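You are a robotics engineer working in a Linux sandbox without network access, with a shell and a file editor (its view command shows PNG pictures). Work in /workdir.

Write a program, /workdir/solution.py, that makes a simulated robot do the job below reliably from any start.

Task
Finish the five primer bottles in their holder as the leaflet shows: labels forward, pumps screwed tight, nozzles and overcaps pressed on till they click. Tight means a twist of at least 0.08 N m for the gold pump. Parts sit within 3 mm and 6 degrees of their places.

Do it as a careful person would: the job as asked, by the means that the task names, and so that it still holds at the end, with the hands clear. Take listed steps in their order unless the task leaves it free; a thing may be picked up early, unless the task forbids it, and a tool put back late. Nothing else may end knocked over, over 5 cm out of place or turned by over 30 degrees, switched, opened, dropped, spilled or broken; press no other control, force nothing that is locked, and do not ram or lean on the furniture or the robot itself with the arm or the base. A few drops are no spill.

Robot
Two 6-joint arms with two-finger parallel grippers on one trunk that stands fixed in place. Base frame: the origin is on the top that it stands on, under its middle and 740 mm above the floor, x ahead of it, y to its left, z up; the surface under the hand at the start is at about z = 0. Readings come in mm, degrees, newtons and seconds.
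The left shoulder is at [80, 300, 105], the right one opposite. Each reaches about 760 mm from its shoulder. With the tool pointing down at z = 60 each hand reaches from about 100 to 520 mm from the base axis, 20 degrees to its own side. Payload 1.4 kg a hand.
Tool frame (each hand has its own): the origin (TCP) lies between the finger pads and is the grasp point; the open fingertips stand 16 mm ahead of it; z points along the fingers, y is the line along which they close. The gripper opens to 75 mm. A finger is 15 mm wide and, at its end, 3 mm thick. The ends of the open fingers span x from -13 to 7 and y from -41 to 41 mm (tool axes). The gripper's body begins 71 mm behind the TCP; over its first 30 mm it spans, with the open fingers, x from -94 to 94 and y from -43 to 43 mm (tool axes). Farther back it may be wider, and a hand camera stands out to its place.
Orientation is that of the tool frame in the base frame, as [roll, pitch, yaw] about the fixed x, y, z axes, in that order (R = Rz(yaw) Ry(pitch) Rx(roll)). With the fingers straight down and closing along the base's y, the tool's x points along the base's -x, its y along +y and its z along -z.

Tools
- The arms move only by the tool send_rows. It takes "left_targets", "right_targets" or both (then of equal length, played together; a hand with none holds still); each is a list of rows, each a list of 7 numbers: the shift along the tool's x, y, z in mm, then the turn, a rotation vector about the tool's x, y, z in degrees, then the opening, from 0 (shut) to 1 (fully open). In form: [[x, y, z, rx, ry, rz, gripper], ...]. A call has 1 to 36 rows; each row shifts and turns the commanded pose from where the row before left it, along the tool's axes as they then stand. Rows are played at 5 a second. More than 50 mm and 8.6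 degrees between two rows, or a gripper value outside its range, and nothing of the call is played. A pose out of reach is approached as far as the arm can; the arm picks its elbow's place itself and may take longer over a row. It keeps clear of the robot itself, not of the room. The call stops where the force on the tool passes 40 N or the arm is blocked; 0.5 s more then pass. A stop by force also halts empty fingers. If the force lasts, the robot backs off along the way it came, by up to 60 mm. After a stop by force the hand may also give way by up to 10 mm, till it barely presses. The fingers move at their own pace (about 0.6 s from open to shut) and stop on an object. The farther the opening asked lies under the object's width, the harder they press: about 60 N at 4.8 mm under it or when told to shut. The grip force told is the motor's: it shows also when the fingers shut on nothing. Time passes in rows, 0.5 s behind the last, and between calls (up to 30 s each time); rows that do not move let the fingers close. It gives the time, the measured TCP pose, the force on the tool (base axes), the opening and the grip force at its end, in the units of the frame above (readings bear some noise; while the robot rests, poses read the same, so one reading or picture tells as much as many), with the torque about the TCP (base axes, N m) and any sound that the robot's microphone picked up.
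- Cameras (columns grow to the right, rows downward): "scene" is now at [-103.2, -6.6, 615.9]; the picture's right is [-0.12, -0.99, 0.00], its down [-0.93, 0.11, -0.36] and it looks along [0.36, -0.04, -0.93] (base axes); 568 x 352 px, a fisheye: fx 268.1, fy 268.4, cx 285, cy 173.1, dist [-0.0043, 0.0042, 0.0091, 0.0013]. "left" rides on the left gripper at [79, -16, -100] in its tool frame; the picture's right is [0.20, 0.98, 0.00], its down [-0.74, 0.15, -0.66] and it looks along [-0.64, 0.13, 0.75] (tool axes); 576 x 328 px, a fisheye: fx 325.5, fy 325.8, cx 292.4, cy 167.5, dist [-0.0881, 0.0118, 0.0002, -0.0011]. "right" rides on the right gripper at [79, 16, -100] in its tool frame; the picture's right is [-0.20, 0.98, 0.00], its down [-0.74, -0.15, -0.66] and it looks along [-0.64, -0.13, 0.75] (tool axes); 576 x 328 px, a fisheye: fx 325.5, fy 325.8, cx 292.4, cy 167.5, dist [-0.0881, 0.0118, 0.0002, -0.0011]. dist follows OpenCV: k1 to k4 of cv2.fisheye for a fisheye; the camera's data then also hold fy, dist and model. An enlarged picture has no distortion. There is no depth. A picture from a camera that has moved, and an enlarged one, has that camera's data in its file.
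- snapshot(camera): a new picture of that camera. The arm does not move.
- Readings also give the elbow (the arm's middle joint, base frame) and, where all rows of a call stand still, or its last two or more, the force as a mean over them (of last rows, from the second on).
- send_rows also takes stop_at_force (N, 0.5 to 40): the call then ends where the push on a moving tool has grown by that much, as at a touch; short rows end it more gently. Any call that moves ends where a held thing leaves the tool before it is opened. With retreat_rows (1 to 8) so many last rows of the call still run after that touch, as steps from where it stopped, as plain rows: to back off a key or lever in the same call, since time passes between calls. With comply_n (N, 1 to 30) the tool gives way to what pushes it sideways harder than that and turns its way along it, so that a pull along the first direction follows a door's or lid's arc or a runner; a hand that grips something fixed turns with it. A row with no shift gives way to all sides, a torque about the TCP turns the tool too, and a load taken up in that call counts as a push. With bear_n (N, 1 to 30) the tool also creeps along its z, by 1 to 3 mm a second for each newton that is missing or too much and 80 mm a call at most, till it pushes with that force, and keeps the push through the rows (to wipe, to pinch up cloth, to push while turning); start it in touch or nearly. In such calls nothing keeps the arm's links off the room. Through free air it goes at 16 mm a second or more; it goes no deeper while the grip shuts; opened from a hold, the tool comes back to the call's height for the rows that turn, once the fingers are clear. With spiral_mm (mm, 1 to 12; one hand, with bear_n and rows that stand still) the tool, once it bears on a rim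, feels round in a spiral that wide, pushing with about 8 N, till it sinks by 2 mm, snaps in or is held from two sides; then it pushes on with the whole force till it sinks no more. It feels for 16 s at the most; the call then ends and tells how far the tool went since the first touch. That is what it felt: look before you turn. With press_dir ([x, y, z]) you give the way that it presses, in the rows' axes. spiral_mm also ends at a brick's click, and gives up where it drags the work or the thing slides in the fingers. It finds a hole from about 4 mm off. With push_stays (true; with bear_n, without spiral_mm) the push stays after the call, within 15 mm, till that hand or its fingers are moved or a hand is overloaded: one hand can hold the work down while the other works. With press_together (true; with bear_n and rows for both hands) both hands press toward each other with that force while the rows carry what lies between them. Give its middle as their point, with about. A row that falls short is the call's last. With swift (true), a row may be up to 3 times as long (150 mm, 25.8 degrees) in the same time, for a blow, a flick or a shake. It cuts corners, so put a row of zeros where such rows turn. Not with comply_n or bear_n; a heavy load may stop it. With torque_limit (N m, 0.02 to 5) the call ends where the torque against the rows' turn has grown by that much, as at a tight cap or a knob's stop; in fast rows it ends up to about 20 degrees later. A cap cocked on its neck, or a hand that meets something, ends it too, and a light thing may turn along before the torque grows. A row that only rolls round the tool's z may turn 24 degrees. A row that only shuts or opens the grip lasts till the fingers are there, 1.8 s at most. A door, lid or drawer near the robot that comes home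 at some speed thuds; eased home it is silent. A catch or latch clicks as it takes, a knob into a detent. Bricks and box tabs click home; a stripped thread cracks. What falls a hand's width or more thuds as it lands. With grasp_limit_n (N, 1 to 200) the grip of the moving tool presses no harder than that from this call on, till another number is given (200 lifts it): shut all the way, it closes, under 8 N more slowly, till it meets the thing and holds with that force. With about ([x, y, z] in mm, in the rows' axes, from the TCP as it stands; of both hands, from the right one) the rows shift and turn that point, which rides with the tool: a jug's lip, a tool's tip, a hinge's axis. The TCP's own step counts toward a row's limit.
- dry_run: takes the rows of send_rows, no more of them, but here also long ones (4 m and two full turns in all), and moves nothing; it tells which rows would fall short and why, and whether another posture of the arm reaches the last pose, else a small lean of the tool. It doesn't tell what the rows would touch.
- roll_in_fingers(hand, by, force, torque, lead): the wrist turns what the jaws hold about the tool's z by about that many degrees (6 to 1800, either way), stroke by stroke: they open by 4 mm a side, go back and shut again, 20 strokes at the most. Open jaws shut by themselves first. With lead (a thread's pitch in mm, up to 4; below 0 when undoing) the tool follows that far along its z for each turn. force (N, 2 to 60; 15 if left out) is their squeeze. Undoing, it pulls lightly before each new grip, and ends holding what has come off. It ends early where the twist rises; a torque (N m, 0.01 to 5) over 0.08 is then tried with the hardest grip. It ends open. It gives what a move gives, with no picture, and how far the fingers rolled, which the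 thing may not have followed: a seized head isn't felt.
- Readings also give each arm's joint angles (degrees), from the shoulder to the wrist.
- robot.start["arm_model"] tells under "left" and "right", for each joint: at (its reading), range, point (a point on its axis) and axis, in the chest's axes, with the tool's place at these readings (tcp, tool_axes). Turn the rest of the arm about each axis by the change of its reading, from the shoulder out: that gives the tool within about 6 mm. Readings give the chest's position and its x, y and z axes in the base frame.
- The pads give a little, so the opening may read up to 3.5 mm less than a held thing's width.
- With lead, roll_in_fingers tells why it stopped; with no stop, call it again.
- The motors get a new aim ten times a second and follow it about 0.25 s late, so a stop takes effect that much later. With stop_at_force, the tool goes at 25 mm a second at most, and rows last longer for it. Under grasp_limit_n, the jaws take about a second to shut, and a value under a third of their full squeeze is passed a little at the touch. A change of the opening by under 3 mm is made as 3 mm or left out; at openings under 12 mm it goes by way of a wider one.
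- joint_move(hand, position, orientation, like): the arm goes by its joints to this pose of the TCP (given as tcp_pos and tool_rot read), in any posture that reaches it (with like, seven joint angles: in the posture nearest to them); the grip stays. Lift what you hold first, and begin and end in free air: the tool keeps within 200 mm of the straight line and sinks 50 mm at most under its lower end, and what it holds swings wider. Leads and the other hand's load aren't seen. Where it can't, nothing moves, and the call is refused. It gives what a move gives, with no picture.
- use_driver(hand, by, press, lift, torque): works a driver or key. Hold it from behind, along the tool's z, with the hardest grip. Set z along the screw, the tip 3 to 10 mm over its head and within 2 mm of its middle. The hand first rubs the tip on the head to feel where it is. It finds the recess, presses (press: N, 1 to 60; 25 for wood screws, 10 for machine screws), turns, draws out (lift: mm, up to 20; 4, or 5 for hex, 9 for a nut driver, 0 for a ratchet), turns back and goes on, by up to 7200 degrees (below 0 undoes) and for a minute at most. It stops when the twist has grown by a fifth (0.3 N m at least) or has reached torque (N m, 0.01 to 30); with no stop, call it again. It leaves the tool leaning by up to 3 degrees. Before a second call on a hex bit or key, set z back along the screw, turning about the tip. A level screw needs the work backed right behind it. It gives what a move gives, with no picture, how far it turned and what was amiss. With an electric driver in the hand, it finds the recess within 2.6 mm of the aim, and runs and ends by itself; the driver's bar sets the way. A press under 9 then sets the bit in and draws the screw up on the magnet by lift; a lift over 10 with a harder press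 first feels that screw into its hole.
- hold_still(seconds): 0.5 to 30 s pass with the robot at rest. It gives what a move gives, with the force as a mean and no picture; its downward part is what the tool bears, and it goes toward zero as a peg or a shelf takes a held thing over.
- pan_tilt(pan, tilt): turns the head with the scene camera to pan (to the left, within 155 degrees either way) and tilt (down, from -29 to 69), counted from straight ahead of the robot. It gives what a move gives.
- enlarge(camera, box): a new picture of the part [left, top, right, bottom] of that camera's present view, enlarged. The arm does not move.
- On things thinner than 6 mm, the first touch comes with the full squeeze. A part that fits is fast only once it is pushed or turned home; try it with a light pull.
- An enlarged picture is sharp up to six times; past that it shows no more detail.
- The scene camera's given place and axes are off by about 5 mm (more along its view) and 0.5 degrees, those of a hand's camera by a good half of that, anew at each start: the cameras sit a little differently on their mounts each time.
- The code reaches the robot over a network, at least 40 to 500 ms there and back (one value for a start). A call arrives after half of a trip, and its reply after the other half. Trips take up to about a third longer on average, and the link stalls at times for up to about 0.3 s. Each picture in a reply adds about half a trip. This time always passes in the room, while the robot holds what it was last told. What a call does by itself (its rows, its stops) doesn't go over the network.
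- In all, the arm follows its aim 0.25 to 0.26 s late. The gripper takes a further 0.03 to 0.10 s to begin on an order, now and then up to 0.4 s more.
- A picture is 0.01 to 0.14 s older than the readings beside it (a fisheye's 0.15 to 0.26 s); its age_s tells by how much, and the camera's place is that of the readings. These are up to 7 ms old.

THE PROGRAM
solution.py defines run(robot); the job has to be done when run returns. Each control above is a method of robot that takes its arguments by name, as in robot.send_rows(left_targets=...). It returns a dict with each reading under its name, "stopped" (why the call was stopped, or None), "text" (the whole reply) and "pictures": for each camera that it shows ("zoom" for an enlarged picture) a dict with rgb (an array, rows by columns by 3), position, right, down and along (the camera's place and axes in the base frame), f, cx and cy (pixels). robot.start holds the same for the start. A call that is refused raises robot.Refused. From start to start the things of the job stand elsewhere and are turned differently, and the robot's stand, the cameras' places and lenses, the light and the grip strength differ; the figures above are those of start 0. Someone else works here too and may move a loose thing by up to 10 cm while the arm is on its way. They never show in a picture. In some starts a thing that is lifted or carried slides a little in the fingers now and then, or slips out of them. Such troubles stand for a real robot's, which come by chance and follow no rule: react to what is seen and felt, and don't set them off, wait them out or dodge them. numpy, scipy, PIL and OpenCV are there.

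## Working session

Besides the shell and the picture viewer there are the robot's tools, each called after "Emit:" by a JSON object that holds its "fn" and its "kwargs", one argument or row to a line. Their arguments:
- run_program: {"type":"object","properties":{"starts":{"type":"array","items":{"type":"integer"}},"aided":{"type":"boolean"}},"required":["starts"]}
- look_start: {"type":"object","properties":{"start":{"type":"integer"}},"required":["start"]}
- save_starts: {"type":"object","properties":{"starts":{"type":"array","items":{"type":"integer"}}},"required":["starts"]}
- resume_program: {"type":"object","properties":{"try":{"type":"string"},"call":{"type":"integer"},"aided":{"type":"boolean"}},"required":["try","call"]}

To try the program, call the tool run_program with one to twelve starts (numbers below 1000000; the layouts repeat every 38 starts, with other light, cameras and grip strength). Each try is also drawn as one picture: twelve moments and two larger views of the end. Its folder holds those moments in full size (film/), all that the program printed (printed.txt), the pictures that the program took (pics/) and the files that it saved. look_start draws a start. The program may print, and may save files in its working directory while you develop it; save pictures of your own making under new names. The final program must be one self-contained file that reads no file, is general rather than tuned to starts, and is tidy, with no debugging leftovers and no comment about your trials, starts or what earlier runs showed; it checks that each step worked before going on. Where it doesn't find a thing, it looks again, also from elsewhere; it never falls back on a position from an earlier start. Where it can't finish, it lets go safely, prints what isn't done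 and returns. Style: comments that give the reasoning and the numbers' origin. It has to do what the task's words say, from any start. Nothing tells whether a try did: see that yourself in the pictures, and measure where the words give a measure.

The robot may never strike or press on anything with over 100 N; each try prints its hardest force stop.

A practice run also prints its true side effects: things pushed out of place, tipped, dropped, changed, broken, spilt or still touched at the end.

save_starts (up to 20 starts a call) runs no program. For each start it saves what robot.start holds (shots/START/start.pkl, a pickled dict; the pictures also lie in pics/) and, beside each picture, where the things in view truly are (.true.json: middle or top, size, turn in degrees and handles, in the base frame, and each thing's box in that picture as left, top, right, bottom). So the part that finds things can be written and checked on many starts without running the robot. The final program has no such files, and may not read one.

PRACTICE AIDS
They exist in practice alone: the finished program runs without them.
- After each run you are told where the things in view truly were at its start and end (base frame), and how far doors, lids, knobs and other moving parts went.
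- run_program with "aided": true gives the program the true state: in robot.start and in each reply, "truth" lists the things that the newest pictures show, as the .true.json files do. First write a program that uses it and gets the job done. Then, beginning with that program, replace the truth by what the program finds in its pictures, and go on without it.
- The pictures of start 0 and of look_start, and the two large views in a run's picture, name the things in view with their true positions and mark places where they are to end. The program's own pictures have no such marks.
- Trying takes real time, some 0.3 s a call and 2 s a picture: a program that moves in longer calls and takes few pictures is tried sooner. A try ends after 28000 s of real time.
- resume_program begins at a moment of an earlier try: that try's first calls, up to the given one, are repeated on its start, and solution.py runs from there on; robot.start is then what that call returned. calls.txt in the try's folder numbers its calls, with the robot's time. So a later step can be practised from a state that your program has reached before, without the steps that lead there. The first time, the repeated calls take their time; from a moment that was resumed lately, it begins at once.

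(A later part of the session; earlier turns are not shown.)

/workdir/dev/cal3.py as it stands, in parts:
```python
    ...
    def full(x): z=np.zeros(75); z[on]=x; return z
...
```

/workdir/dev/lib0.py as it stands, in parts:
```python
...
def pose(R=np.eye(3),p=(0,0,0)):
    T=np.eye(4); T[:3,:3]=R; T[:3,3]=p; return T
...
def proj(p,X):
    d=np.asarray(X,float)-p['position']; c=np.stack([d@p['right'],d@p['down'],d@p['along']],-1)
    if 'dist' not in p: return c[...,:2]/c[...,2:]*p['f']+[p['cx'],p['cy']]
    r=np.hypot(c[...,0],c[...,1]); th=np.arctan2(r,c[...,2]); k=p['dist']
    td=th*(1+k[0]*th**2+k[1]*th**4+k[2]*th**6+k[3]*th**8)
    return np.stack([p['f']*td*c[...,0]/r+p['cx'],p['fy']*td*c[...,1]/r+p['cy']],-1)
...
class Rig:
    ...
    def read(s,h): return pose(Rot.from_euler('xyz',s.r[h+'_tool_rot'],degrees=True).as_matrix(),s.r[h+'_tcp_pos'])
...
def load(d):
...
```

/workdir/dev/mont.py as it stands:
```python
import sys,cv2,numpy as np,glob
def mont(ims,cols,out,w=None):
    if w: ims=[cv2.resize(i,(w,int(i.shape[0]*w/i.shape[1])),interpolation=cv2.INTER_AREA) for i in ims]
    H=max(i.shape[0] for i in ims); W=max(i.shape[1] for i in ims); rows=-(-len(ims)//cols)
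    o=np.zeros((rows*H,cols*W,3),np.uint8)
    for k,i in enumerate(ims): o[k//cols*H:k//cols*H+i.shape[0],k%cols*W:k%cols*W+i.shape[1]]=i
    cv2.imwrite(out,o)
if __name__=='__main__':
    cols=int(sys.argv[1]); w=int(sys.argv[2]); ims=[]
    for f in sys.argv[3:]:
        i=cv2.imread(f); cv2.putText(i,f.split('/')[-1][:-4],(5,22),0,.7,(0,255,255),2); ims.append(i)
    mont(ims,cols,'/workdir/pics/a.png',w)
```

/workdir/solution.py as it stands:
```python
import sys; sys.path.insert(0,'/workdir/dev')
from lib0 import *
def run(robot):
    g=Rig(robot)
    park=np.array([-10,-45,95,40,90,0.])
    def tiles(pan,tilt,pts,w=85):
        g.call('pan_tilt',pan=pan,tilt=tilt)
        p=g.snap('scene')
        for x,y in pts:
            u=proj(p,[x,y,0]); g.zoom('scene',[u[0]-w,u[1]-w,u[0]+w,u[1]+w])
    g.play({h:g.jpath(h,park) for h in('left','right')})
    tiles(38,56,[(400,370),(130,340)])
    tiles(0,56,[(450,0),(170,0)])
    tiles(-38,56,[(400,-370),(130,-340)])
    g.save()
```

View /workdir/pics/a.png

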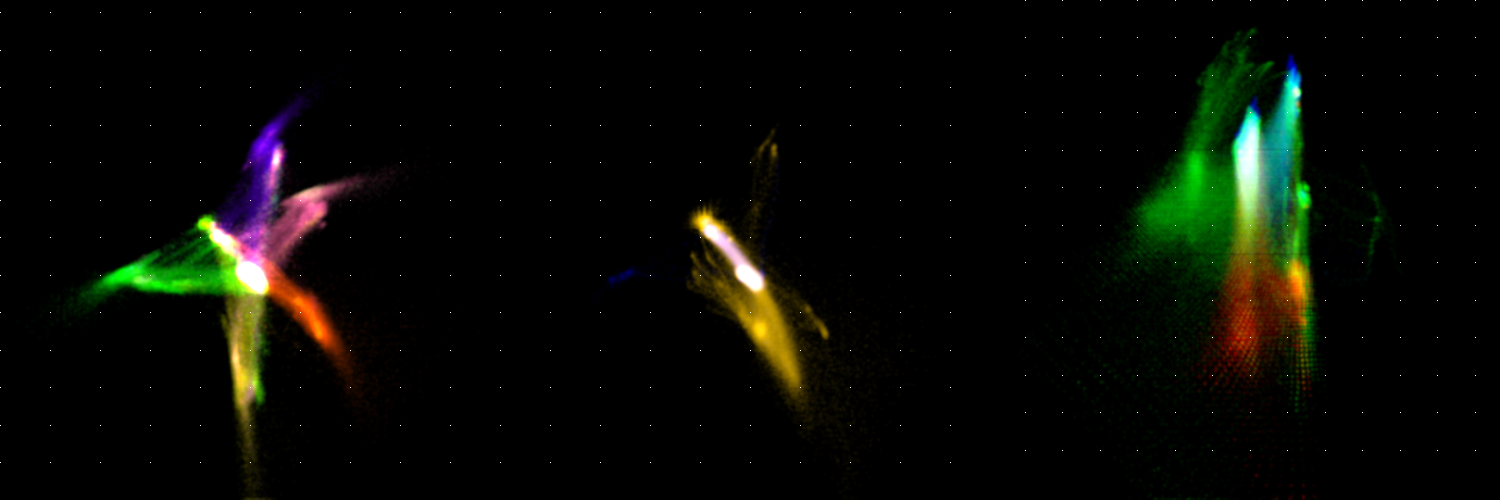

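```bash
mkdir -p /workdir/dev/src; cd /workdir/dev
cat > src/p0_head.py <<'E'
"""Finish five primer bottles in their holder: bottles, pumps, nozzles, overcaps.

Lengths are in mm, angles in degrees, forces in N. Poses are 4 x 4 matrices in the base frame.
"""
import itertools

import cv2
import numpy as np
from scipy.optimize import least_squares
from scipy.spatial import ConvexHull
from scipy.spatial.transform import Rotation

E
cat > src/p1_geometry.py <<'E'

# ======================================================================================
# Rigid motions
# ======================================================================================

inv = np.linalg.inv
norm = np.linalg.norm
UP = np.array([0.0, 0.0, 1.0])


def shift(x=0.0, y=0.0, z=0.0):
    T = np.eye(4)
    T[:3, 3] = x, y, z
    return T


def turn(axis, degrees):
    """Rotation about 'x', 'y' or 'z'; an array of angles gives a stack of poses."""
    a = np.radians(degrees)
    i, j = {"x": (1, 2), "y": (2, 0), "z": (0, 1)}[axis]
    T = np.tile(np.eye(4), np.shape(a) + (1, 1))
    T[..., i, i] = T[..., j, j] = np.cos(a)
    T[..., j, i] = np.sin(a)
    T[..., i, j] = -np.sin(a)
    return T


def apply(T, points):
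    return np.asarray(points, float) @ np.swapaxes(T[..., :3, :3], -1, -2) + (
        T[:3, 3] if T.ndim == 2 else T[..., None, :3, 3])


def step(twist):
    """The pose given by a shift and a rotation vector."""
    T = shift(*twist[:3])
    T[:3, :3] = Rotation.from_rotvec(twist[3:], degrees=True).as_matrix()
    return T


def twist_of(T):
    return np.r_[T[:3, 3], Rotation.from_matrix(T[:3, :3]).as_rotvec(degrees=True)]


def moved(T, twist, pivot):
    """T turned about the point pivot and then shifted, both along the base's axes."""
    return shift(*pivot) @ step(twist) @ shift(*-np.asarray(pivot)) @ T


def motion_between(A, B, pivot):
    """The twist with which moved(A, twist, pivot) is B."""
    return twist_of(shift(*-np.asarray(pivot)) @ B @ inv(A) @ shift(*pivot))


def unit(v):
    return v / norm(v, axis=-1, keepdims=True)


def heading(v):
    return np.degrees(np.arctan2(v[1], v[0]))


def angle_between(a, b):
    return np.degrees(np.arccos(np.clip(unit(a) @ unit(b), -1, 1)))


def aligned(T, direction, pivot):
    """T turned the shortest way about pivot till its z axis has that direction."""
    axis = np.cross(T[:3, 2], direction)
    axis *= angle_between(T[:3, 2], direction) / max(norm(axis), 1e-9)
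    return moved(T, np.r_[0, 0, 0, axis], pivot)


# ======================================================================================
# Shapes: every thing is a few convex pieces, used both to find it and to keep clear of it
# ======================================================================================

class Piece:
    """A convex solid, or (solid=False) a flat mark on one, of one colour."""

    def __init__(self, corners, colour, solid=True, round_=False, traced=True):
        self.corners = np.array(corners, float)
        self.colour, self.solid, self.round, self.traced = colour, solid, round_, traced
        low, high = self.corners.min(0), self.corners.max(0)
        self.middle, self.half = (low + high) / 2, (high - low) / 2
        self.radius = norm(self.corners - self.middle, axis=1).max()
        if solid:
            coarse = self.corners[::2] if round_ else self.corners
            self.planes = np.unique(ConvexHull(coarse).equations.round(5), axis=0)

    def distance(self, points):
        """Signed distance of points from the piece."""
        d = abs(points - self.middle)
        if self.round:
            d = np.stack([np.hypot(d[..., 0], d[..., 1]) - self.half[0], d[..., 2] - self.half[2]], -1)
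        elif len(self.planes) <= 12:
            return (points @ self.planes[:, :3].T + self.planes[:, 3]).max(-1)
        else:
            d = d - self.half
        return norm(np.maximum(d, 0), axis=-1) + np.minimum(d.max(-1), 0)

    def entry(self, eye, rays):
        """How far along each ray from eye the piece begins; infinite where it is missed."""
        result = np.full(len(rays), np.inf)
        to_middle = self.middle - eye
        near = (rays @ to_middle) ** 2 > to_middle @ to_middle - self.radius ** 2
        if near.any():
            slope = rays[near] @ self.planes[:, :3].T + 1e-12
            t = -(self.planes[:, :3] @ eye + self.planes[:, 3]) / slope
            enter = np.where(slope < 0, t, -np.inf).max(1)
            leave = np.where(slope > 0, t, np.inf).min(1)
            result[near] = np.where((enter < leave) & (enter > 0), enter, np.inf)
        return result


def ring(radius, z, x=0.0, y=0.0, n=40):
    a = np.arange(n) * 2 * np.pi / n
    return np.stack([x + radius * np.cos(a), y + radius * np.sin(a), np.full(n, z)], 1)


def lathe(profile, colour, x=0.0, y=0.0, **options):
    """A solid of revolution through the (radius, z) points of profile."""
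    return Piece(np.vstack([ring(r, z, x, y) for r, z in profile]), colour, round_=True, **options)


def disc(radius, z, colour, x=0.0, y=0.0):
    return Piece(ring(radius, z, x, y), colour, solid=False)


def box(xs, ys, zs, colour, **options):
    flat = min(len(xs), len(ys), len(zs)) == 1
    return Piece(list(itertools.product(xs, ys, zs)), colour, solid=not flat, **options)


def rounded_square(half, corner, z):
    arc = ring(corner, z, n=16)
    signs = np.repeat([(1, 1), (-1, 1), (-1, -1), (1, -1)], 5, axis=0)
    order = np.concatenate([np.arange(4 * k, 4 * k + 5) % 16 for k in range(4)])
    return arc[order] + np.c_[signs * (half - corner), np.zeros(20)]


# The sizes below were measured in enlarged pictures. A part's frame lies in the middle of
# its lower end, with z along its axis; a bottle's label faces -x.
COLOURS = ("green", "yellow", "orange", "pink", "purple")  # the leaflet's order, left to right
PITCH, HOLDER_TOP, POCKET_FLOOR = 60.0, 25.4, 4.0


def bottle_shape(colour):
    body = np.vstack([rounded_square(h, c, z) for h, c, z in
                      ((15.5, 2, 0), (17, 3.5, 1.5), (17, 3.5, 60), (15.5, 2, 62))])
    return [Piece(body, colour), lathe([(9.3, 62), (9.3, 76)], colour)]


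SHAPES = {colour: bottle_shape(colour) for colour in COLOURS}
SHAPES["pump"] = [
    lathe([(12.4, 53), (12.4, 70)], "gold"),               # collar
    lathe([(10.3, 70), (10.3, 77)], "gold"),               # the step that takes the overcap
    lathe([(2.5, 77), (2.5, 86)], "white"),                # stem
    lathe([(2.0, 33), (4.5, 40), (4.5, 53)], "white"),     # pump body
    lathe([(2.0, 0), (2.0, 33)], "white")]                 # dip tube
SHAPES["nozzle"] = [lathe([(8, 0), (8, 13), (7, 14)], "white")]
SHAPES["overcap"] = [lathe([(13, 0), (13, 30)], "black"), disc(12.6, 30, "dark")]
SHAPES["holder"] = [box((-31.6, 31.6), (-151.6, 151.6), (0, HOLDER_TOP), "slate"),
                    box((-12, 12), (-170, 170), (0, 6), "slate", traced=False)] + [
    box((-17.4, 17.4), (y - 17.4, y + 17.4), (HOLDER_TOP - 1.3,), "dark") for y in PITCH * np.arange(-2, 3)]
SHAPES["rack"] = [box((-130, 130), (-20, 20), (0, 58), "white"),
                  box((-150, 150), (-12, 12), (0, 6), "white", traced=False)]


class Thing:
    """Something in the room: its kind, its pose and the pieces that it is made of."""

    def __init__(self, kind, pose, pieces=None):
        self.kind, self.pose = kind, pose
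        self.pieces = SHAPES[kind] if pieces is None else pieces
        corners = np.vstack([piece.corners for piece in self.pieces])
        self.local_middle = (corners.min(0) + corners.max(0)) / 2
        self.radius = norm(corners - self.local_middle, axis=1).max()

    @property
    def middle(self):
        return apply(self.pose, self.local_middle)

    @property
    def axis(self):
        return self.pose[:3, 2]

    def point(self, height):
        """The point of its axis at that height over its lower end."""
        return apply(self.pose, (0, 0, height))

    def corners(self):
        return apply(self.pose, np.vstack([piece.corners for piece in self.pieces]))

    def distance(self, points):
        local = apply(inv(self.pose), points)
        return np.min([piece.distance(local) for piece in self.pieces if piece.solid], axis=0)

    def at(self, pose):
        """A copy of it in another pose."""
        other = object.__new__(Thing)
        other.__dict__.update(self.__dict__, pose=pose)
        return other

E
cat > src/p2_vision.py <<'E'

# ======================================================================================
# Vision: colours, and fitting a thing's outline to the edges in a picture
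# ======================================================================================

# Colours are judged against the bench's wood, which cancels each camera's cast and gain.
# Each is a stretch in the plane (ln red/green, ln blue/green), counted from neutral grey,
# with its width and its range of ln(green / wood's green).
GREY_IN_WOOD = (-0.19, 0.30)
PALETTE = {
    "wood": ((0.15, -0.24), (0.26, -0.40), 0.035, (-0.75, 0.40)),
    "green": ((-0.25, -0.22), (-0.80, -0.45), 0.10, (-1.2, 0.8)),
    "yellow": ((0.09, -0.62), (0.19, -1.60), 0.045, (-0.9, 0.9)),
    "orange": ((0.42, -0.50), (0.85, -1.20), 0.06, (-1.4, 0.5)),
    "pink": ((0.30, 0.05), (0.80, 0.35), 0.08, (-1.4, 0.6)),
    "purple": ((0.18, 0.35), (0.45, 0.95), 0.08, (-1.6, 0.4)),
    "gold": ((0.19, -0.58), (0.52, -1.25), 0.05, (-1.3, 0.9)),
    "white": ((0.00, 0.02), (0.06, -0.11), 0.04, (-0.30, 1.0)),
    "slate": ((-0.07, 0.12), (0.02, -0.04), 0.04, (-1.25, -0.20)),
    "black": ((-0.06, 0.12), (0.28, -0.42), 0.08, (-2.6, -1.00)),
}
GRID_LOW, GRID_STEP, GRID_SIZE = np.array([-1.0, -1.8, -2.4]), np.array([0.02, 0.03, 0.08]), (100, 100, 44)


def colour_tables():
    """For each colour, the chance that a pixel of given chroma and brightness has it."""
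    a, b, v = (low + gap * np.arange(n) for low, gap, n in zip(GRID_LOW, GRID_STEP, GRID_SIZE))
    chroma = np.stack(np.meshgrid(a, b, indexing="ij"), -1)
    fit = {}
    for name, (start, end, width, (dimmest, brightest)) in PALETTE.items():
        along = np.subtract(end, start)
        share = np.clip((chroma - start) @ along / (along @ along), 0, 1)
        off = norm(chroma - start - share[..., None] * along, axis=-1) / width
        out = np.maximum(0, np.maximum(dimmest - v, v - brightest)) / 0.1
        fit[name] = (1 + (off[..., None] ** 2 + out ** 2) / 6) ** -4  # a bell with long tails
    total = sum(fit.values()) + 0.004
    return {name: (value / total).astype(np.float32).ravel() for name, value in fit.items()}


COLOUR_TABLES = colour_tables()


def sample(image, points):
    """Bilinear samples of an image at an array of (column, row) points."""
    flat = points.reshape(-1, points.shape[-2], 2).astype(np.float32)
    values = cv2.remap(image, flat[..., 0], flat[..., 1], cv2.INTER_LINEAR, borderMode=cv2.BORDER_REPLICATE)
    return values.reshape(points.shape[:-1] + image.shape[2:])


def camera_pose(picture):
    T = shift(*picture["position"])
    axes = np.array([picture["right"], picture["down"], picture["along"]]).T
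    T[:3, :3] = Rotation.from_matrix(axes).as_matrix()
    return T


class View:
    """An enlarged picture (these have no distortion) and its camera's pose."""

    def __init__(self, picture, pose, wood, robot_parts=()):
        self.rgb = cv2.GaussianBlur(picture["rgb"].astype(np.float32), (0, 0), 0.6)
        self.size = np.array(self.rgb.shape[1::-1])
        self.f, self.centre = picture["f"], np.array([picture["cx"], picture["cy"]])
        self.pose, self.wood, self.robot_parts = pose, wood, list(robot_parts)
        self.maps = {}

    @property
    def eye(self):
        return self.pose[:3, 3]

    def depth(self, points):
        return (points - self.eye) @ self.pose[:3, 2]

    def project(self, points):
        local = (points - self.eye) @ self.pose[:3, :3]
        return self.f * local[..., :2] / np.maximum(local[..., 2:], 1.0) + self.centre

    def rays(self, pixels):
        flat = (np.asarray(pixels, float) - self.centre) / self.f
        return unit(np.concatenate([flat, np.ones_like(flat[..., :1])], -1) @ self.pose[:3, :3].T)

    def on_level(self, pixels, z):
        rays = self.rays(pixels)
        return self.eye + rays * (z - self.eye[2]) / np.minimum(rays[..., 2:], -1e-3)

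    def scale(self, point):
        """Pixels per mm at that point."""
        return self.f / max(self.depth(point), 1.0)

    def shows(self, pixels, border=4):
        return ((pixels > border) & (pixels < self.size - 1 - border)).all(-1)

    def likeness(self, colour):
        """A map that rises by about 1 from outside to inside a piece of that colour."""
        if "index" not in self.maps:
            log = np.log((self.rgb + 4) / (self.wood + 4).astype(np.float32))
            coords = (log[..., 0] - log[..., 1] - GREY_IN_WOOD[0],
                      log[..., 2] - log[..., 1] - GREY_IN_WOOD[1], log[..., 1])
            cells = [np.clip((c - low) / gap + 0.5, 0, n - 1).astype(np.int32)
                     for c, low, gap, n in zip(coords, GRID_LOW, GRID_STEP, GRID_SIZE)]
            self.maps["index"] = np.ravel_multi_index(cells, GRID_SIZE)
            self.maps["dark"] = -3.5 * log.mean(2)  # merely darker than what lies round it
            self.maps["light"] = -self.maps["dark"]
        if colour not in self.maps:
            self.maps[colour] = COLOUR_TABLES[colour][self.maps["index"]]
        return self.maps[colour]


def first_hits(eye, rays, things):
    """For each piece of things that some ray meets: the piece and the rays' distances to it."""
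    for thing in things:
        to_middle = thing.middle - eye
        if ((rays @ to_middle) ** 2 > to_middle @ to_middle - thing.radius ** 2).any():
            local_eye, local_rays = apply(inv(thing.pose), eye), rays @ thing.pose[:3, :3]
            for piece in thing.pieces:
                if piece.solid:
                    yield thing, piece, piece.entry(local_eye, local_rays)


class Outline:
    """Points along the visible edges of a thing's pieces, with outward normals in the picture."""

    def __init__(self, view, thing, others, count=160):
        hulls = []
        for piece in thing.pieces:
            if piece.traced and view.depth(apply(thing.pose, piece.corners)).min() > 15:
                pixels = view.project(apply(thing.pose, piece.corners))
                order = cv2.convexHull(pixels.astype(np.float32), returnPoints=False)[:, 0]
                order = np.r_[order, order[0]]
                hulls.append((piece, piece.corners[order], pixels[order]))
        length = sum(norm(np.diff(pixels, axis=0), axis=1).sum() for _, _, pixels in hulls)
        spacing = np.clip(length / count, 2.0, 12.0)
        points, normals, owners = [np.zeros((0, 3))], [np.zeros((0, 2))], []
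        for piece, corners, pixels in hulls:
            sides = np.diff(pixels, axis=0) + 1e-9
            run = np.r_[0, np.cumsum(norm(sides, axis=1))]
            at = np.arange(min(spacing, run[-1]) / 2, run[-1], spacing)
            side = np.searchsorted(run, at) - 1
            share = ((at - run[side]) / (run[side + 1] - run[side]))[:, None]
            points.append(corners[side] * (1 - share) + corners[side + 1] * share)
            normals.append(unit(sides[side])[:, ::-1] * (1, -1))
            owners += [piece] * len(at)
        points, normals, owners = apply(thing.pose, np.vstack(points)), np.vstack(normals), np.array(owners)
        keep = view.shows(view.project(points))
        self.total = len(points)
        points, normals, owners = points[keep], normals[keep], owners[keep]

        # An edge is of no use where something stands before it, or has its colour behind it.
        colours = np.array([piece.colour for piece in owners], dtype="U8")
        slack = np.array([0.8 if piece.solid else 3.0 for piece in owners])
        nearest, alike = np.full(len(points), np.inf), np.zeros(len(points), bool)
        around = [thing] + [other for other in others if other is not thing] + view.robot_parts
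        for other, piece, reach in first_hits(view.eye, unit(points - view.eye), around):
            if other is thing:
                reach[owners == piece] = np.inf
            closer = reach < nearest
            nearest[closer] = reach[closer]
            alike[closer] = colours[closer] == piece.colour
        visible = nearest > norm(points - view.eye, axis=1) - slack
        keep = visible & ~alike
        self.points, self.normals, self.colours = points[keep], normals[keep], colours[keep]
        self.owners, self.pixels = owners[keep], view.project(points[keep])
        self.view = view

    def likeness(self, pixels):
        """Each point's own colour map, read at pixels (one row of them for each point)."""
        values = np.zeros(pixels.shape[:-1], np.float32)
        for colour in set(self.colours):
            mine = self.colours == colour
            values[mine] = sample(self.view.likeness(colour), pixels[mine])
        return values

    def contrast(self, offsets, gap):
        """How much more the inside than the outside has the right colour, offsets away."""
        at = self.pixels[:, None] + offsets
        across = gap * self.normals[:, None]
        return np.clip(self.likeness(at - across) - self.likeness(at + across), -0.3, 1.0)

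    def edges(self, reach):
        """The likeliest edge along each normal: its offset in pixels and its worth from 0 to 1."""
        offsets = np.arange(-reach - 1.5, reach + 1.6, 0.5)
        line = offsets[None, :, None] * self.normals[:, None]
        tangents = (self.normals[:, ::-1] * (1, -1))[:, None]
        profile = sum(sample(self.view.rgb, self.pixels[:, None] + line + k * tangents) for k in (-1.2, 0, 1.2))
        slope = norm(profile[:, 4:] - profile[:, :-4], axis=2) / (profile[:, 2:-2].mean(2) + 60)
        offsets = offsets[2:-2]
        contrast = np.maximum(self.contrast(line[:, 2:-2], 2.0), 0)
        peak = np.zeros(slope.shape, bool)
        peak[:, 1:-1] = (slope[:, 1:-1] >= slope[:, :-2]) & (slope[:, 1:-1] > slope[:, 2:])
        worth = peak * np.minimum(slope / 0.12, 1) * (0.12 + 0.88 * contrast)
        best = np.clip((worth * np.sqrt(slope) * np.exp(-(offsets / reach) ** 2)).argmax(1), 1, len(offsets) - 2)
        rows = np.arange(len(best))
        before, top, after = (slope[rows, best + k] for k in (-1, 0, 1))
        between = np.clip(0.5 * (before - after) / np.minimum(before - 2 * top + after, -1e-9), -0.5, 0.5)
        return offsets[best] + 0.5 * between, worth[rows, best]


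def best_shift(view, thing, others, reach):
    """Slide the outline over the picture by up to reach pixels; gives (score, shift in pixels)."""
    outline = Outline(view, thing, others, count=90)
    if len(outline.pixels) < 12:
        return 0.0, np.zeros(2)
    best = np.zeros(2)
    while True:
        gap = max(reach / 7, 1.0)
        ticks = np.arange(-reach, reach + 0.01, gap)
        offsets = best + np.stack(np.meshgrid(ticks, ticks), -1).reshape(-1, 2)
        scores = outline.contrast(offsets[None], max(gap * 0.8, 1.6)).sum(0)
        best = offsets[scores.argmax()]
        if gap <= 1.5:
            # A half hidden thing has to match better than a free one to score as much.
            return scores.max() / (0.7 * len(outline.pixels) + 0.3 * outline.total), best
        reach = gap * 1.5


class Fit:
    """A thing's pose as fitted to views, starting from a pose that is known to within spread.

    spread holds six standard deviations: shifts along and turns about axes (a 3 x 3 matrix
    of columns), through the point pivot. Afterwards score is the share of the visible
    outline that lies on edges, and seen the share of the whole outline that was visible.
    """

    def __init__(self, views, thing, others, spread, reach=6.0, axes=np.eye(3), pivot=None, start=None):
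        pivot = thing.middle if pivot is None else pivot
        frame = np.kron(np.eye(2), axes)
        prior = frame @ np.diag(1 / np.square(spread)) @ frame.T
        self.pose, self.pivot = thing.pose if start is None else start, pivot
        self.score = self.seen = 0.0
        self.information = np.zeros((6, 6))
        for pixels in np.r_[np.geomspace(max(reach, 2.0), 2.0, 4), 2.0]:
            current = thing.at(self.pose)
            found = [self._measure(view, current, [o for o in others if o is not thing], pixels) for view in views]
            found = [each for each in found if each]
            if not found:
                self.score = self.seen = 0.0
                return
            slopes, offsets, worth, noise, seen = (np.concatenate(column) for column in zip(*found))
            so_far, change = motion_between(thing.pose, self.pose, pivot), np.zeros(6)
            for width in (pixels, pixels / 2, pixels / 3):
                miss = offsets - slopes @ change
                weight = worth / noise ** 2 / (1 + (miss / width) ** 2) ** 2
                self.information = slopes.T @ (slopes * weight[:, None])
                change = np.linalg.solve(self.information + prior, slopes.T @ (weight * offsets) - prior @ so_far)
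            self.pose = moved(self.pose, change, pivot)
            tolerance = 1.0 + noise.min() / 3
            self.score = np.mean(np.minimum(worth / 0.5, 1) * (abs(offsets - slopes @ change) < tolerance))
            self.seen = seen.max()
        self.covariance = inv(self.information + prior)

    def _measure(self, view, thing, others, reach):
        outline = Outline(view, thing, others, count=220)
        count = len(outline.pixels)
        if count < 10:
            return None
        offsets, worth = outline.edges(reach)
        flat = (outline.pixels - view.centre) / view.f
        in_camera = np.c_[outline.normals, -(outline.normals * flat).sum(1)]
        along = in_camera @ view.pose[:3, :3].T * (view.f / view.depth(outline.points))[:, None]
        slopes = np.c_[along, np.radians(np.cross(outline.points - self.pivot, along))]
        # Neighbouring edge points err alike, so together they count as about 25 independent
        # ones, each good to 0.4 px or to the 0.1 mm that the shapes are known to.
        noise = np.hypot(0.4, 0.1 * view.scale(thing.middle)) * np.sqrt(max(count / 25, 1))
        return slopes, offsets, worth, np.full(count, noise), [count / outline.total]

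E
cat > build.py <<'E'
import glob,sys
src=''.join(open(f).read() for f in sorted(glob.glob('/workdir/dev/src/p*.py'))).rstrip()+'\n'
open('/workdir/dev/core.py','w').write(src)
if 'final' in sys.argv: open('/workdir/solution.py','w').write(src)
E
cat > dbg.py <<'E'
import numpy as np, cv2
import core
from mont import mont
def overlay(view,things,others=(),crop=None,zoom=1,text=None,gamma=.75):
    im=(255*(np.clip(view.rgb[:,:,::-1],0,255)/255.)**gamma).astype(np.uint8).copy(); o=np.zeros(2)
    if crop is not None:
        c,r=crop; u=view.project(np.asarray(c,float)); r=r*view.scale(np.asarray(c,float)); o=u-r; zoom=zoom/(2*r)
        im=cv2.warpAffine(im,np.array([[zoom,0,-o[0]*zoom],[0,zoom,-o[1]*zoom]]),(int(round(2*r*zoom)),)*2,flags=cv2.INTER_CUBIC)
    for t in things:
        ol=core.Outline(view,t,[x for x in others if x is not t],count=140)
        if len(ol.pixels)==0: continue
        off,w=ol.edges(2.)
        for u,a,b in zip(ol.pixels,off,w): cv2.circle(im,tuple(np.int32((u-o)*zoom*8+.5)),6,(0,255,0) if abs(a)<1.3 and b>.3 else (0,0,255),-1,cv2.LINE_AA,3)
    if text:
        for i,s in enumerate(str(text).split('\n')): cv2.putText(im,s,(4,16+16*i),0,.5,(0,255,255),1,cv2.LINE_AA)
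    return im
E
python3 build.py; cat > t7.py <<'E'
from lib0 import load
from core import *
from dbg import *
import glob,time
np.set_printoptions(precision=1,suppress=True,linewidth=200)
ims=[]
for d in sorted(glob.glob('../runs/00[58]_start*')):
    P=[p for p in load(d) if p['zoom']]
    xs,ys=np.meshgrid(np.arange(100,500,8.),np.arange(-200,400,8.)); X=np.stack([xs,ys,xs*0],-1).reshape(-1,3); tab=[]
    V=[View(p,camera_pose(p),None) for p in P]
    for v in V:
        u=v.project(X); m=v.shows(u); tab.append(sample(v.rgb,u[m]))
    wood=np.median(np.vstack(tab),0)
    for v in V: v.wood=wood
    xs,ys=np.meshgrid(np.arange(180,440,2.),np.arange(-480,560,2.),indexing='ij'); X=np.stack([xs,ys,xs*0+22],-1); acc=np.zeros(xs.shape,np.float32)
    for v in V:
        u=v.project(X); acc=np.maximum(acc,(sample(v.likeness('slate'),u)+sample(v.likeness('black'),u))*v.shows(u))
    sc=2*cv2.boxFilter(acc,-1,(151,33),normalize=False,borderType=0)-cv2.boxFilter(acc,-1,(171,53),normalize=False,borderType=0)
    i,j=np.unravel_index(sc.argmax(),sc.shape); H=Thing('holder',shift(xs[i,j],ys[i,j],0)); R=Thing('rack',shift(xs[i,j]+65,ys[i,j]-240,0))
    t=time.time()
    f=Fit(V,H,[R],[10,10,.01,.01,.01,3],reach=14); H.pose=f.pose
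    g=Fit(V,R,[H],[10,10,.01,.01,.01,3],reach=14); R.pose=g.pose
    print(d[-7:],twist_of(H.pose)[[0,1,5]],'%.2f'%f.score,twist_of(inv(H.pose)@R.pose)[[0,1,5]],'%.2f'%g.score,'%.2f s'%(time.time()-t))
    v=max(V,key=lambda v:v.shows(v.project(R.corners())).sum()-norm(v.project(R.middle)-284)/1e3); ims.append(overlay(v,[H,R],[H,R]))
mont(ims[-3:],3,'../pics/a.png')
E
python3 t7.py
```

```text
_start0 [299.2  -5.   -0.1] 1.00 [  51.3 -240.9   -0. ] 0.84 0.10 s
_start1 [302.6  37.7   0.1] 0.92 [  51.  -239.1   -0.3] 0.78 0.10 s
_start2 [293.8 -56.4  -0.2] 0.94 [  49.1 -239.7   -0. ] 0.78 0.09 s
_start3 [306.3  91.    0.3] 0.92 [  51.1 -237.1   -0.4] 0.81 0.10 s
_start4 [299.5 200.    0. ] 0.98 [  48.8 -238.5    0.2] 0.79 0.09 s
_start5 [292.9  -5.1  -0.7] 0.96 [  49.6 -238.9   -0.1] 0.70 0.10 s
start10 [300.    8.8  -0.3] 0.74 [  51.1 -241.     0.7] 0.64 0.10 s
start11 [296.1 199.   -0.1] 0.78 [  49.2 -236.5   -0. ] 0.76 0.08 s
start13 [307.2   5.    0.5] 0.72 [  54.2 -246.3    0.1] 0.62 0.10 s
start15 [ 296.9 -191.     1.3] 0.54 [  47.4 -240.8   -1.7] 0.66 0.08 s
start17 [293.9 303.9   0.4] 0.80 [  49.2 -241.2    0.7] 0.47 0.09 s
start18 [ 296.7 -101.5   -0. ] 0.88 [  51.8 -238.1    0.2] 0.82 0.09 s
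_start6 [253.5  46.5  -0.2] 0.56 [  68.1 -237.6    1.3] 0.43 0.11 s
_start7 [257.1   9.4   2.3] 0.31 [  41.5 -243.6   -2.7] 0.37 0.10 s
_start8 [296.3  57.6   2.7] 0.37 [  45.  -237.8   -2.2] 0.39 0.10 s
_start9 [307.5  49.9   0.5] 0.50 [  51.6 -243.4    0.8] 0.27 0.11 s
```

```bash
cd /workdir; ls; ls dev dev/src runs
```

```text
dev
pics
runs
shots
solution.py
start0
dev:
__pycache__
build.py
cal0.pkl
cal0.py
cal1.py
cal2.py
cal3.py
core.py
dbg.py
lib0.py
mont.py
o.txt
src
t1.py
t2.py
t3.py
t4.py
t5.py
t6.py
t7.py

dev/src:
p0_head.py
p1_geometry.py
p2_vision.py

runs:
002_start1
003_start0
004_start0
005_start0
005_start1
005_start2
005_start3
005_start4
005_start5
006_start0
006_start1
006_start2
006_start3
007_start0
008_start10
008_start11
008_start13
008_start15
008_start17
008_start18
008_start6
008_start7
008_start8
008_start9
```

```bash
cd /workdir/dev; cat src/p0_head.py src/p1_geometry.py
```

```text
"""Finish five primer bottles in their holder: bottles, pumps, nozzles, overcaps.

Lengths are in mm, angles in degrees, forces in N. Poses are 4 x 4 matrices in the base frame.
"""
import itertools

import cv2
import numpy as np
from scipy.optimize import least_squares
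from scipy.spatial import ConvexHull
from scipy.spatial.transform import Rotation


# ======================================================================================
# Rigid motions
# ======================================================================================

inv = np.linalg.inv
norm = np.linalg.norm
UP = np.array([0.0, 0.0, 1.0])


def shift(x=0.0, y=0.0, z=0.0):
    T = np.eye(4)
    T[:3, 3] = x, y, z
    return T


def turn(axis, degrees):
    """Rotation about 'x', 'y' or 'z'; an array of angles gives a stack of poses."""
    a = np.radians(degrees)
    i, j = {"x": (1, 2), "y": (2, 0), "z": (0, 1)}[axis]
    T = np.tile(np.eye(4), np.shape(a) + (1, 1))
    T[..., i, i] = T[..., j, j] = np.cos(a)
    T[..., j, i] = np.sin(a)
    T[..., i, j] = -np.sin(a)
    return T


def apply(T, points):
    return np.asarray(points, float) @ np.swapaxes(T[..., :3, :3], -1, -2) + (
        T[:3, 3] if T.ndim == 2 else T[..., None, :3, 3])


def step(twist):
    """The pose given by a shift and a rotation vector."""
    T = shift(*twist[:3])
    T[:3, :3] = Rotation.from_rotvec(twist[3:], degrees=True).as_matrix()
    return T


def twist_of(T):
    return np.r_[T[:3, 3], Rotation.from_matrix(T[:3, :3]).as_rotvec(degrees=True)]


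def moved(T, twist, pivot):
    """T turned about the point pivot and then shifted, both along the base's axes."""
    return shift(*pivot) @ step(twist) @ shift(*-np.asarray(pivot)) @ T


def motion_between(A, B, pivot):
    """The twist with which moved(A, twist, pivot) is B."""
    return twist_of(shift(*-np.asarray(pivot)) @ B @ inv(A) @ shift(*pivot))


def unit(v):
    return v / norm(v, axis=-1, keepdims=True)


def heading(v):
    return np.degrees(np.arctan2(v[1], v[0]))


def angle_between(a, b):
    return np.degrees(np.arccos(np.clip(unit(a) @ unit(b), -1, 1)))


def aligned(T, direction, pivot):
    """T turned the shortest way about pivot till its z axis has that direction."""
    axis = np.cross(T[:3, 2], direction)
    axis *= angle_between(T[:3, 2], direction) / max(norm(axis), 1e-9)
    return moved(T, np.r_[0, 0, 0, axis], pivot)


# ======================================================================================
# Shapes: every thing is a few convex pieces, used both to find it and to keep clear of it
# ======================================================================================

class Piece:
    """A convex solid, or (solid=False) a flat mark on one, of one colour."""

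    def __init__(self, corners, colour, solid=True, round_=False, traced=True):
        self.corners = np.array(corners, float)
        self.colour, self.solid, self.round, self.traced = colour, solid, round_, traced
        low, high = self.corners.min(0), self.corners.max(0)
        self.middle, self.half = (low + high) / 2, (high - low) / 2
        self.radius = norm(self.corners - self.middle, axis=1).max()
        if solid:
            coarse = self.corners[::2] if round_ else self.corners
            self.planes = np.unique(ConvexHull(coarse).equations.round(5), axis=0)

    def distance(self, points):
        """Signed distance of points from the piece."""
        d = abs(points - self.middle)
        if self.round:
            d = np.stack([np.hypot(d[..., 0], d[..., 1]) - self.half[0], d[..., 2] - self.half[2]], -1)
        elif len(self.planes) <= 12:
            return (points @ self.planes[:, :3].T + self.planes[:, 3]).max(-1)
        else:
            d = d - self.half
        return norm(np.maximum(d, 0), axis=-1) + np.minimum(d.max(-1), 0)

    def entry(self, eye, rays):
        """How far along each ray from eye the piece begins; infinite where it is missed."""
        result = np.full(len(rays), np.inf)
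        to_middle = self.middle - eye
        near = (rays @ to_middle) ** 2 > to_middle @ to_middle - self.radius ** 2
        if near.any():
            slope = rays[near] @ self.planes[:, :3].T + 1e-12
            t = -(self.planes[:, :3] @ eye + self.planes[:, 3]) / slope
            enter = np.where(slope < 0, t, -np.inf).max(1)
            leave = np.where(slope > 0, t, np.inf).min(1)
            result[near] = np.where((enter < leave) & (enter > 0), enter, np.inf)
        return result


def ring(radius, z, x=0.0, y=0.0, n=40):
    a = np.arange(n) * 2 * np.pi / n
    return np.stack([x + radius * np.cos(a), y + radius * np.sin(a), np.full(n, z)], 1)


def lathe(profile, colour, x=0.0, y=0.0, **options):
    """A solid of revolution through the (radius, z) points of profile."""
    return Piece(np.vstack([ring(r, z, x, y) for r, z in profile]), colour, round_=True, **options)


def disc(radius, z, colour, x=0.0, y=0.0):
    return Piece(ring(radius, z, x, y), colour, solid=False)


def box(xs, ys, zs, colour, **options):
    flat = min(len(xs), len(ys), len(zs)) == 1
    return Piece(list(itertools.product(xs, ys, zs)), colour, solid=not flat, **options)


def rounded_square(half, corner, z):
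    arc = ring(corner, z, n=16)
    signs = np.repeat([(1, 1), (-1, 1), (-1, -1), (1, -1)], 5, axis=0)
    order = np.concatenate([np.arange(4 * k, 4 * k + 5) % 16 for k in range(4)])
    return arc[order] + np.c_[signs * (half - corner), np.zeros(20)]


# The sizes below were measured in enlarged pictures. A part's frame lies in the middle of
# its lower end, with z along its axis; a bottle's label faces -x.
COLOURS = ("green", "yellow", "orange", "pink", "purple")  # the leaflet's order, left to right
PITCH, HOLDER_TOP, POCKET_FLOOR = 60.0, 25.4, 4.0


def bottle_shape(colour):
    body = np.vstack([rounded_square(h, c, z) for h, c, z in
                      ((15.5, 2, 0), (17, 3.5, 1.5), (17, 3.5, 60), (15.5, 2, 62))])
    return [Piece(body, colour), lathe([(9.3, 62), (9.3, 76)], colour)]


SHAPES = {colour: bottle_shape(colour) for colour in COLOURS}
SHAPES["pump"] = [
    lathe([(12.4, 53), (12.4, 70)], "gold"),               # collar
    lathe([(10.3, 70), (10.3, 77)], "gold"),               # the step that takes the overcap
    lathe([(2.5, 77), (2.5, 86)], "white"),                # stem
    lathe([(2.0, 33), (4.5, 40), (4.5, 53)], "white"),     # pump body
    lathe([(2.0, 0), (2.0, 33)], "white")]                 # dip tube
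SHAPES["nozzle"] = [lathe([(8, 0), (8, 13), (7, 14)], "white")]
SHAPES["overcap"] = [lathe([(13, 0), (13, 30)], "black"), disc(12.6, 30, "dark")]
SHAPES["holder"] = [box((-31.6, 31.6), (-151.6, 151.6), (0, HOLDER_TOP), "slate"),
                    box((-12, 12), (-170, 170), (0, 6), "slate", traced=False)] + [
    box((-17.4, 17.4), (y - 17.4, y + 17.4), (HOLDER_TOP - 1.3,), "dark") for y in PITCH * np.arange(-2, 3)]
SHAPES["rack"] = [box((-130, 130), (-20, 20), (0, 58), "white"),
                  box((-150, 150), (-12, 12), (0, 6), "white", traced=False)]


class Thing:
    """Something in the room: its kind, its pose and the pieces that it is made of."""

    def __init__(self, kind, pose, pieces=None):
        self.kind, self.pose = kind, pose
        self.pieces = SHAPES[kind] if pieces is None else pieces
        corners = np.vstack([piece.corners for piece in self.pieces])
        self.local_middle = (corners.min(0) + corners.max(0)) / 2
        self.radius = norm(corners - self.local_middle, axis=1).max()

    @property
    def middle(self):
        return apply(self.pose, self.local_middle)

    @property
    def axis(self):
        return self.pose[:3, 2]

    def point(self, height):
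        """The point of its axis at that height over its lower end."""
        return apply(self.pose, (0, 0, height))

    def corners(self):
        return apply(self.pose, np.vstack([piece.corners for piece in self.pieces]))

    def distance(self, points):
        local = apply(inv(self.pose), points)
        return np.min([piece.distance(local) for piece in self.pieces if piece.solid], axis=0)

    def at(self, pose):
        """A copy of it in another pose."""
        other = object.__new__(Thing)
        other.__dict__.update(self.__dict__, pose=pose)
        return other
```

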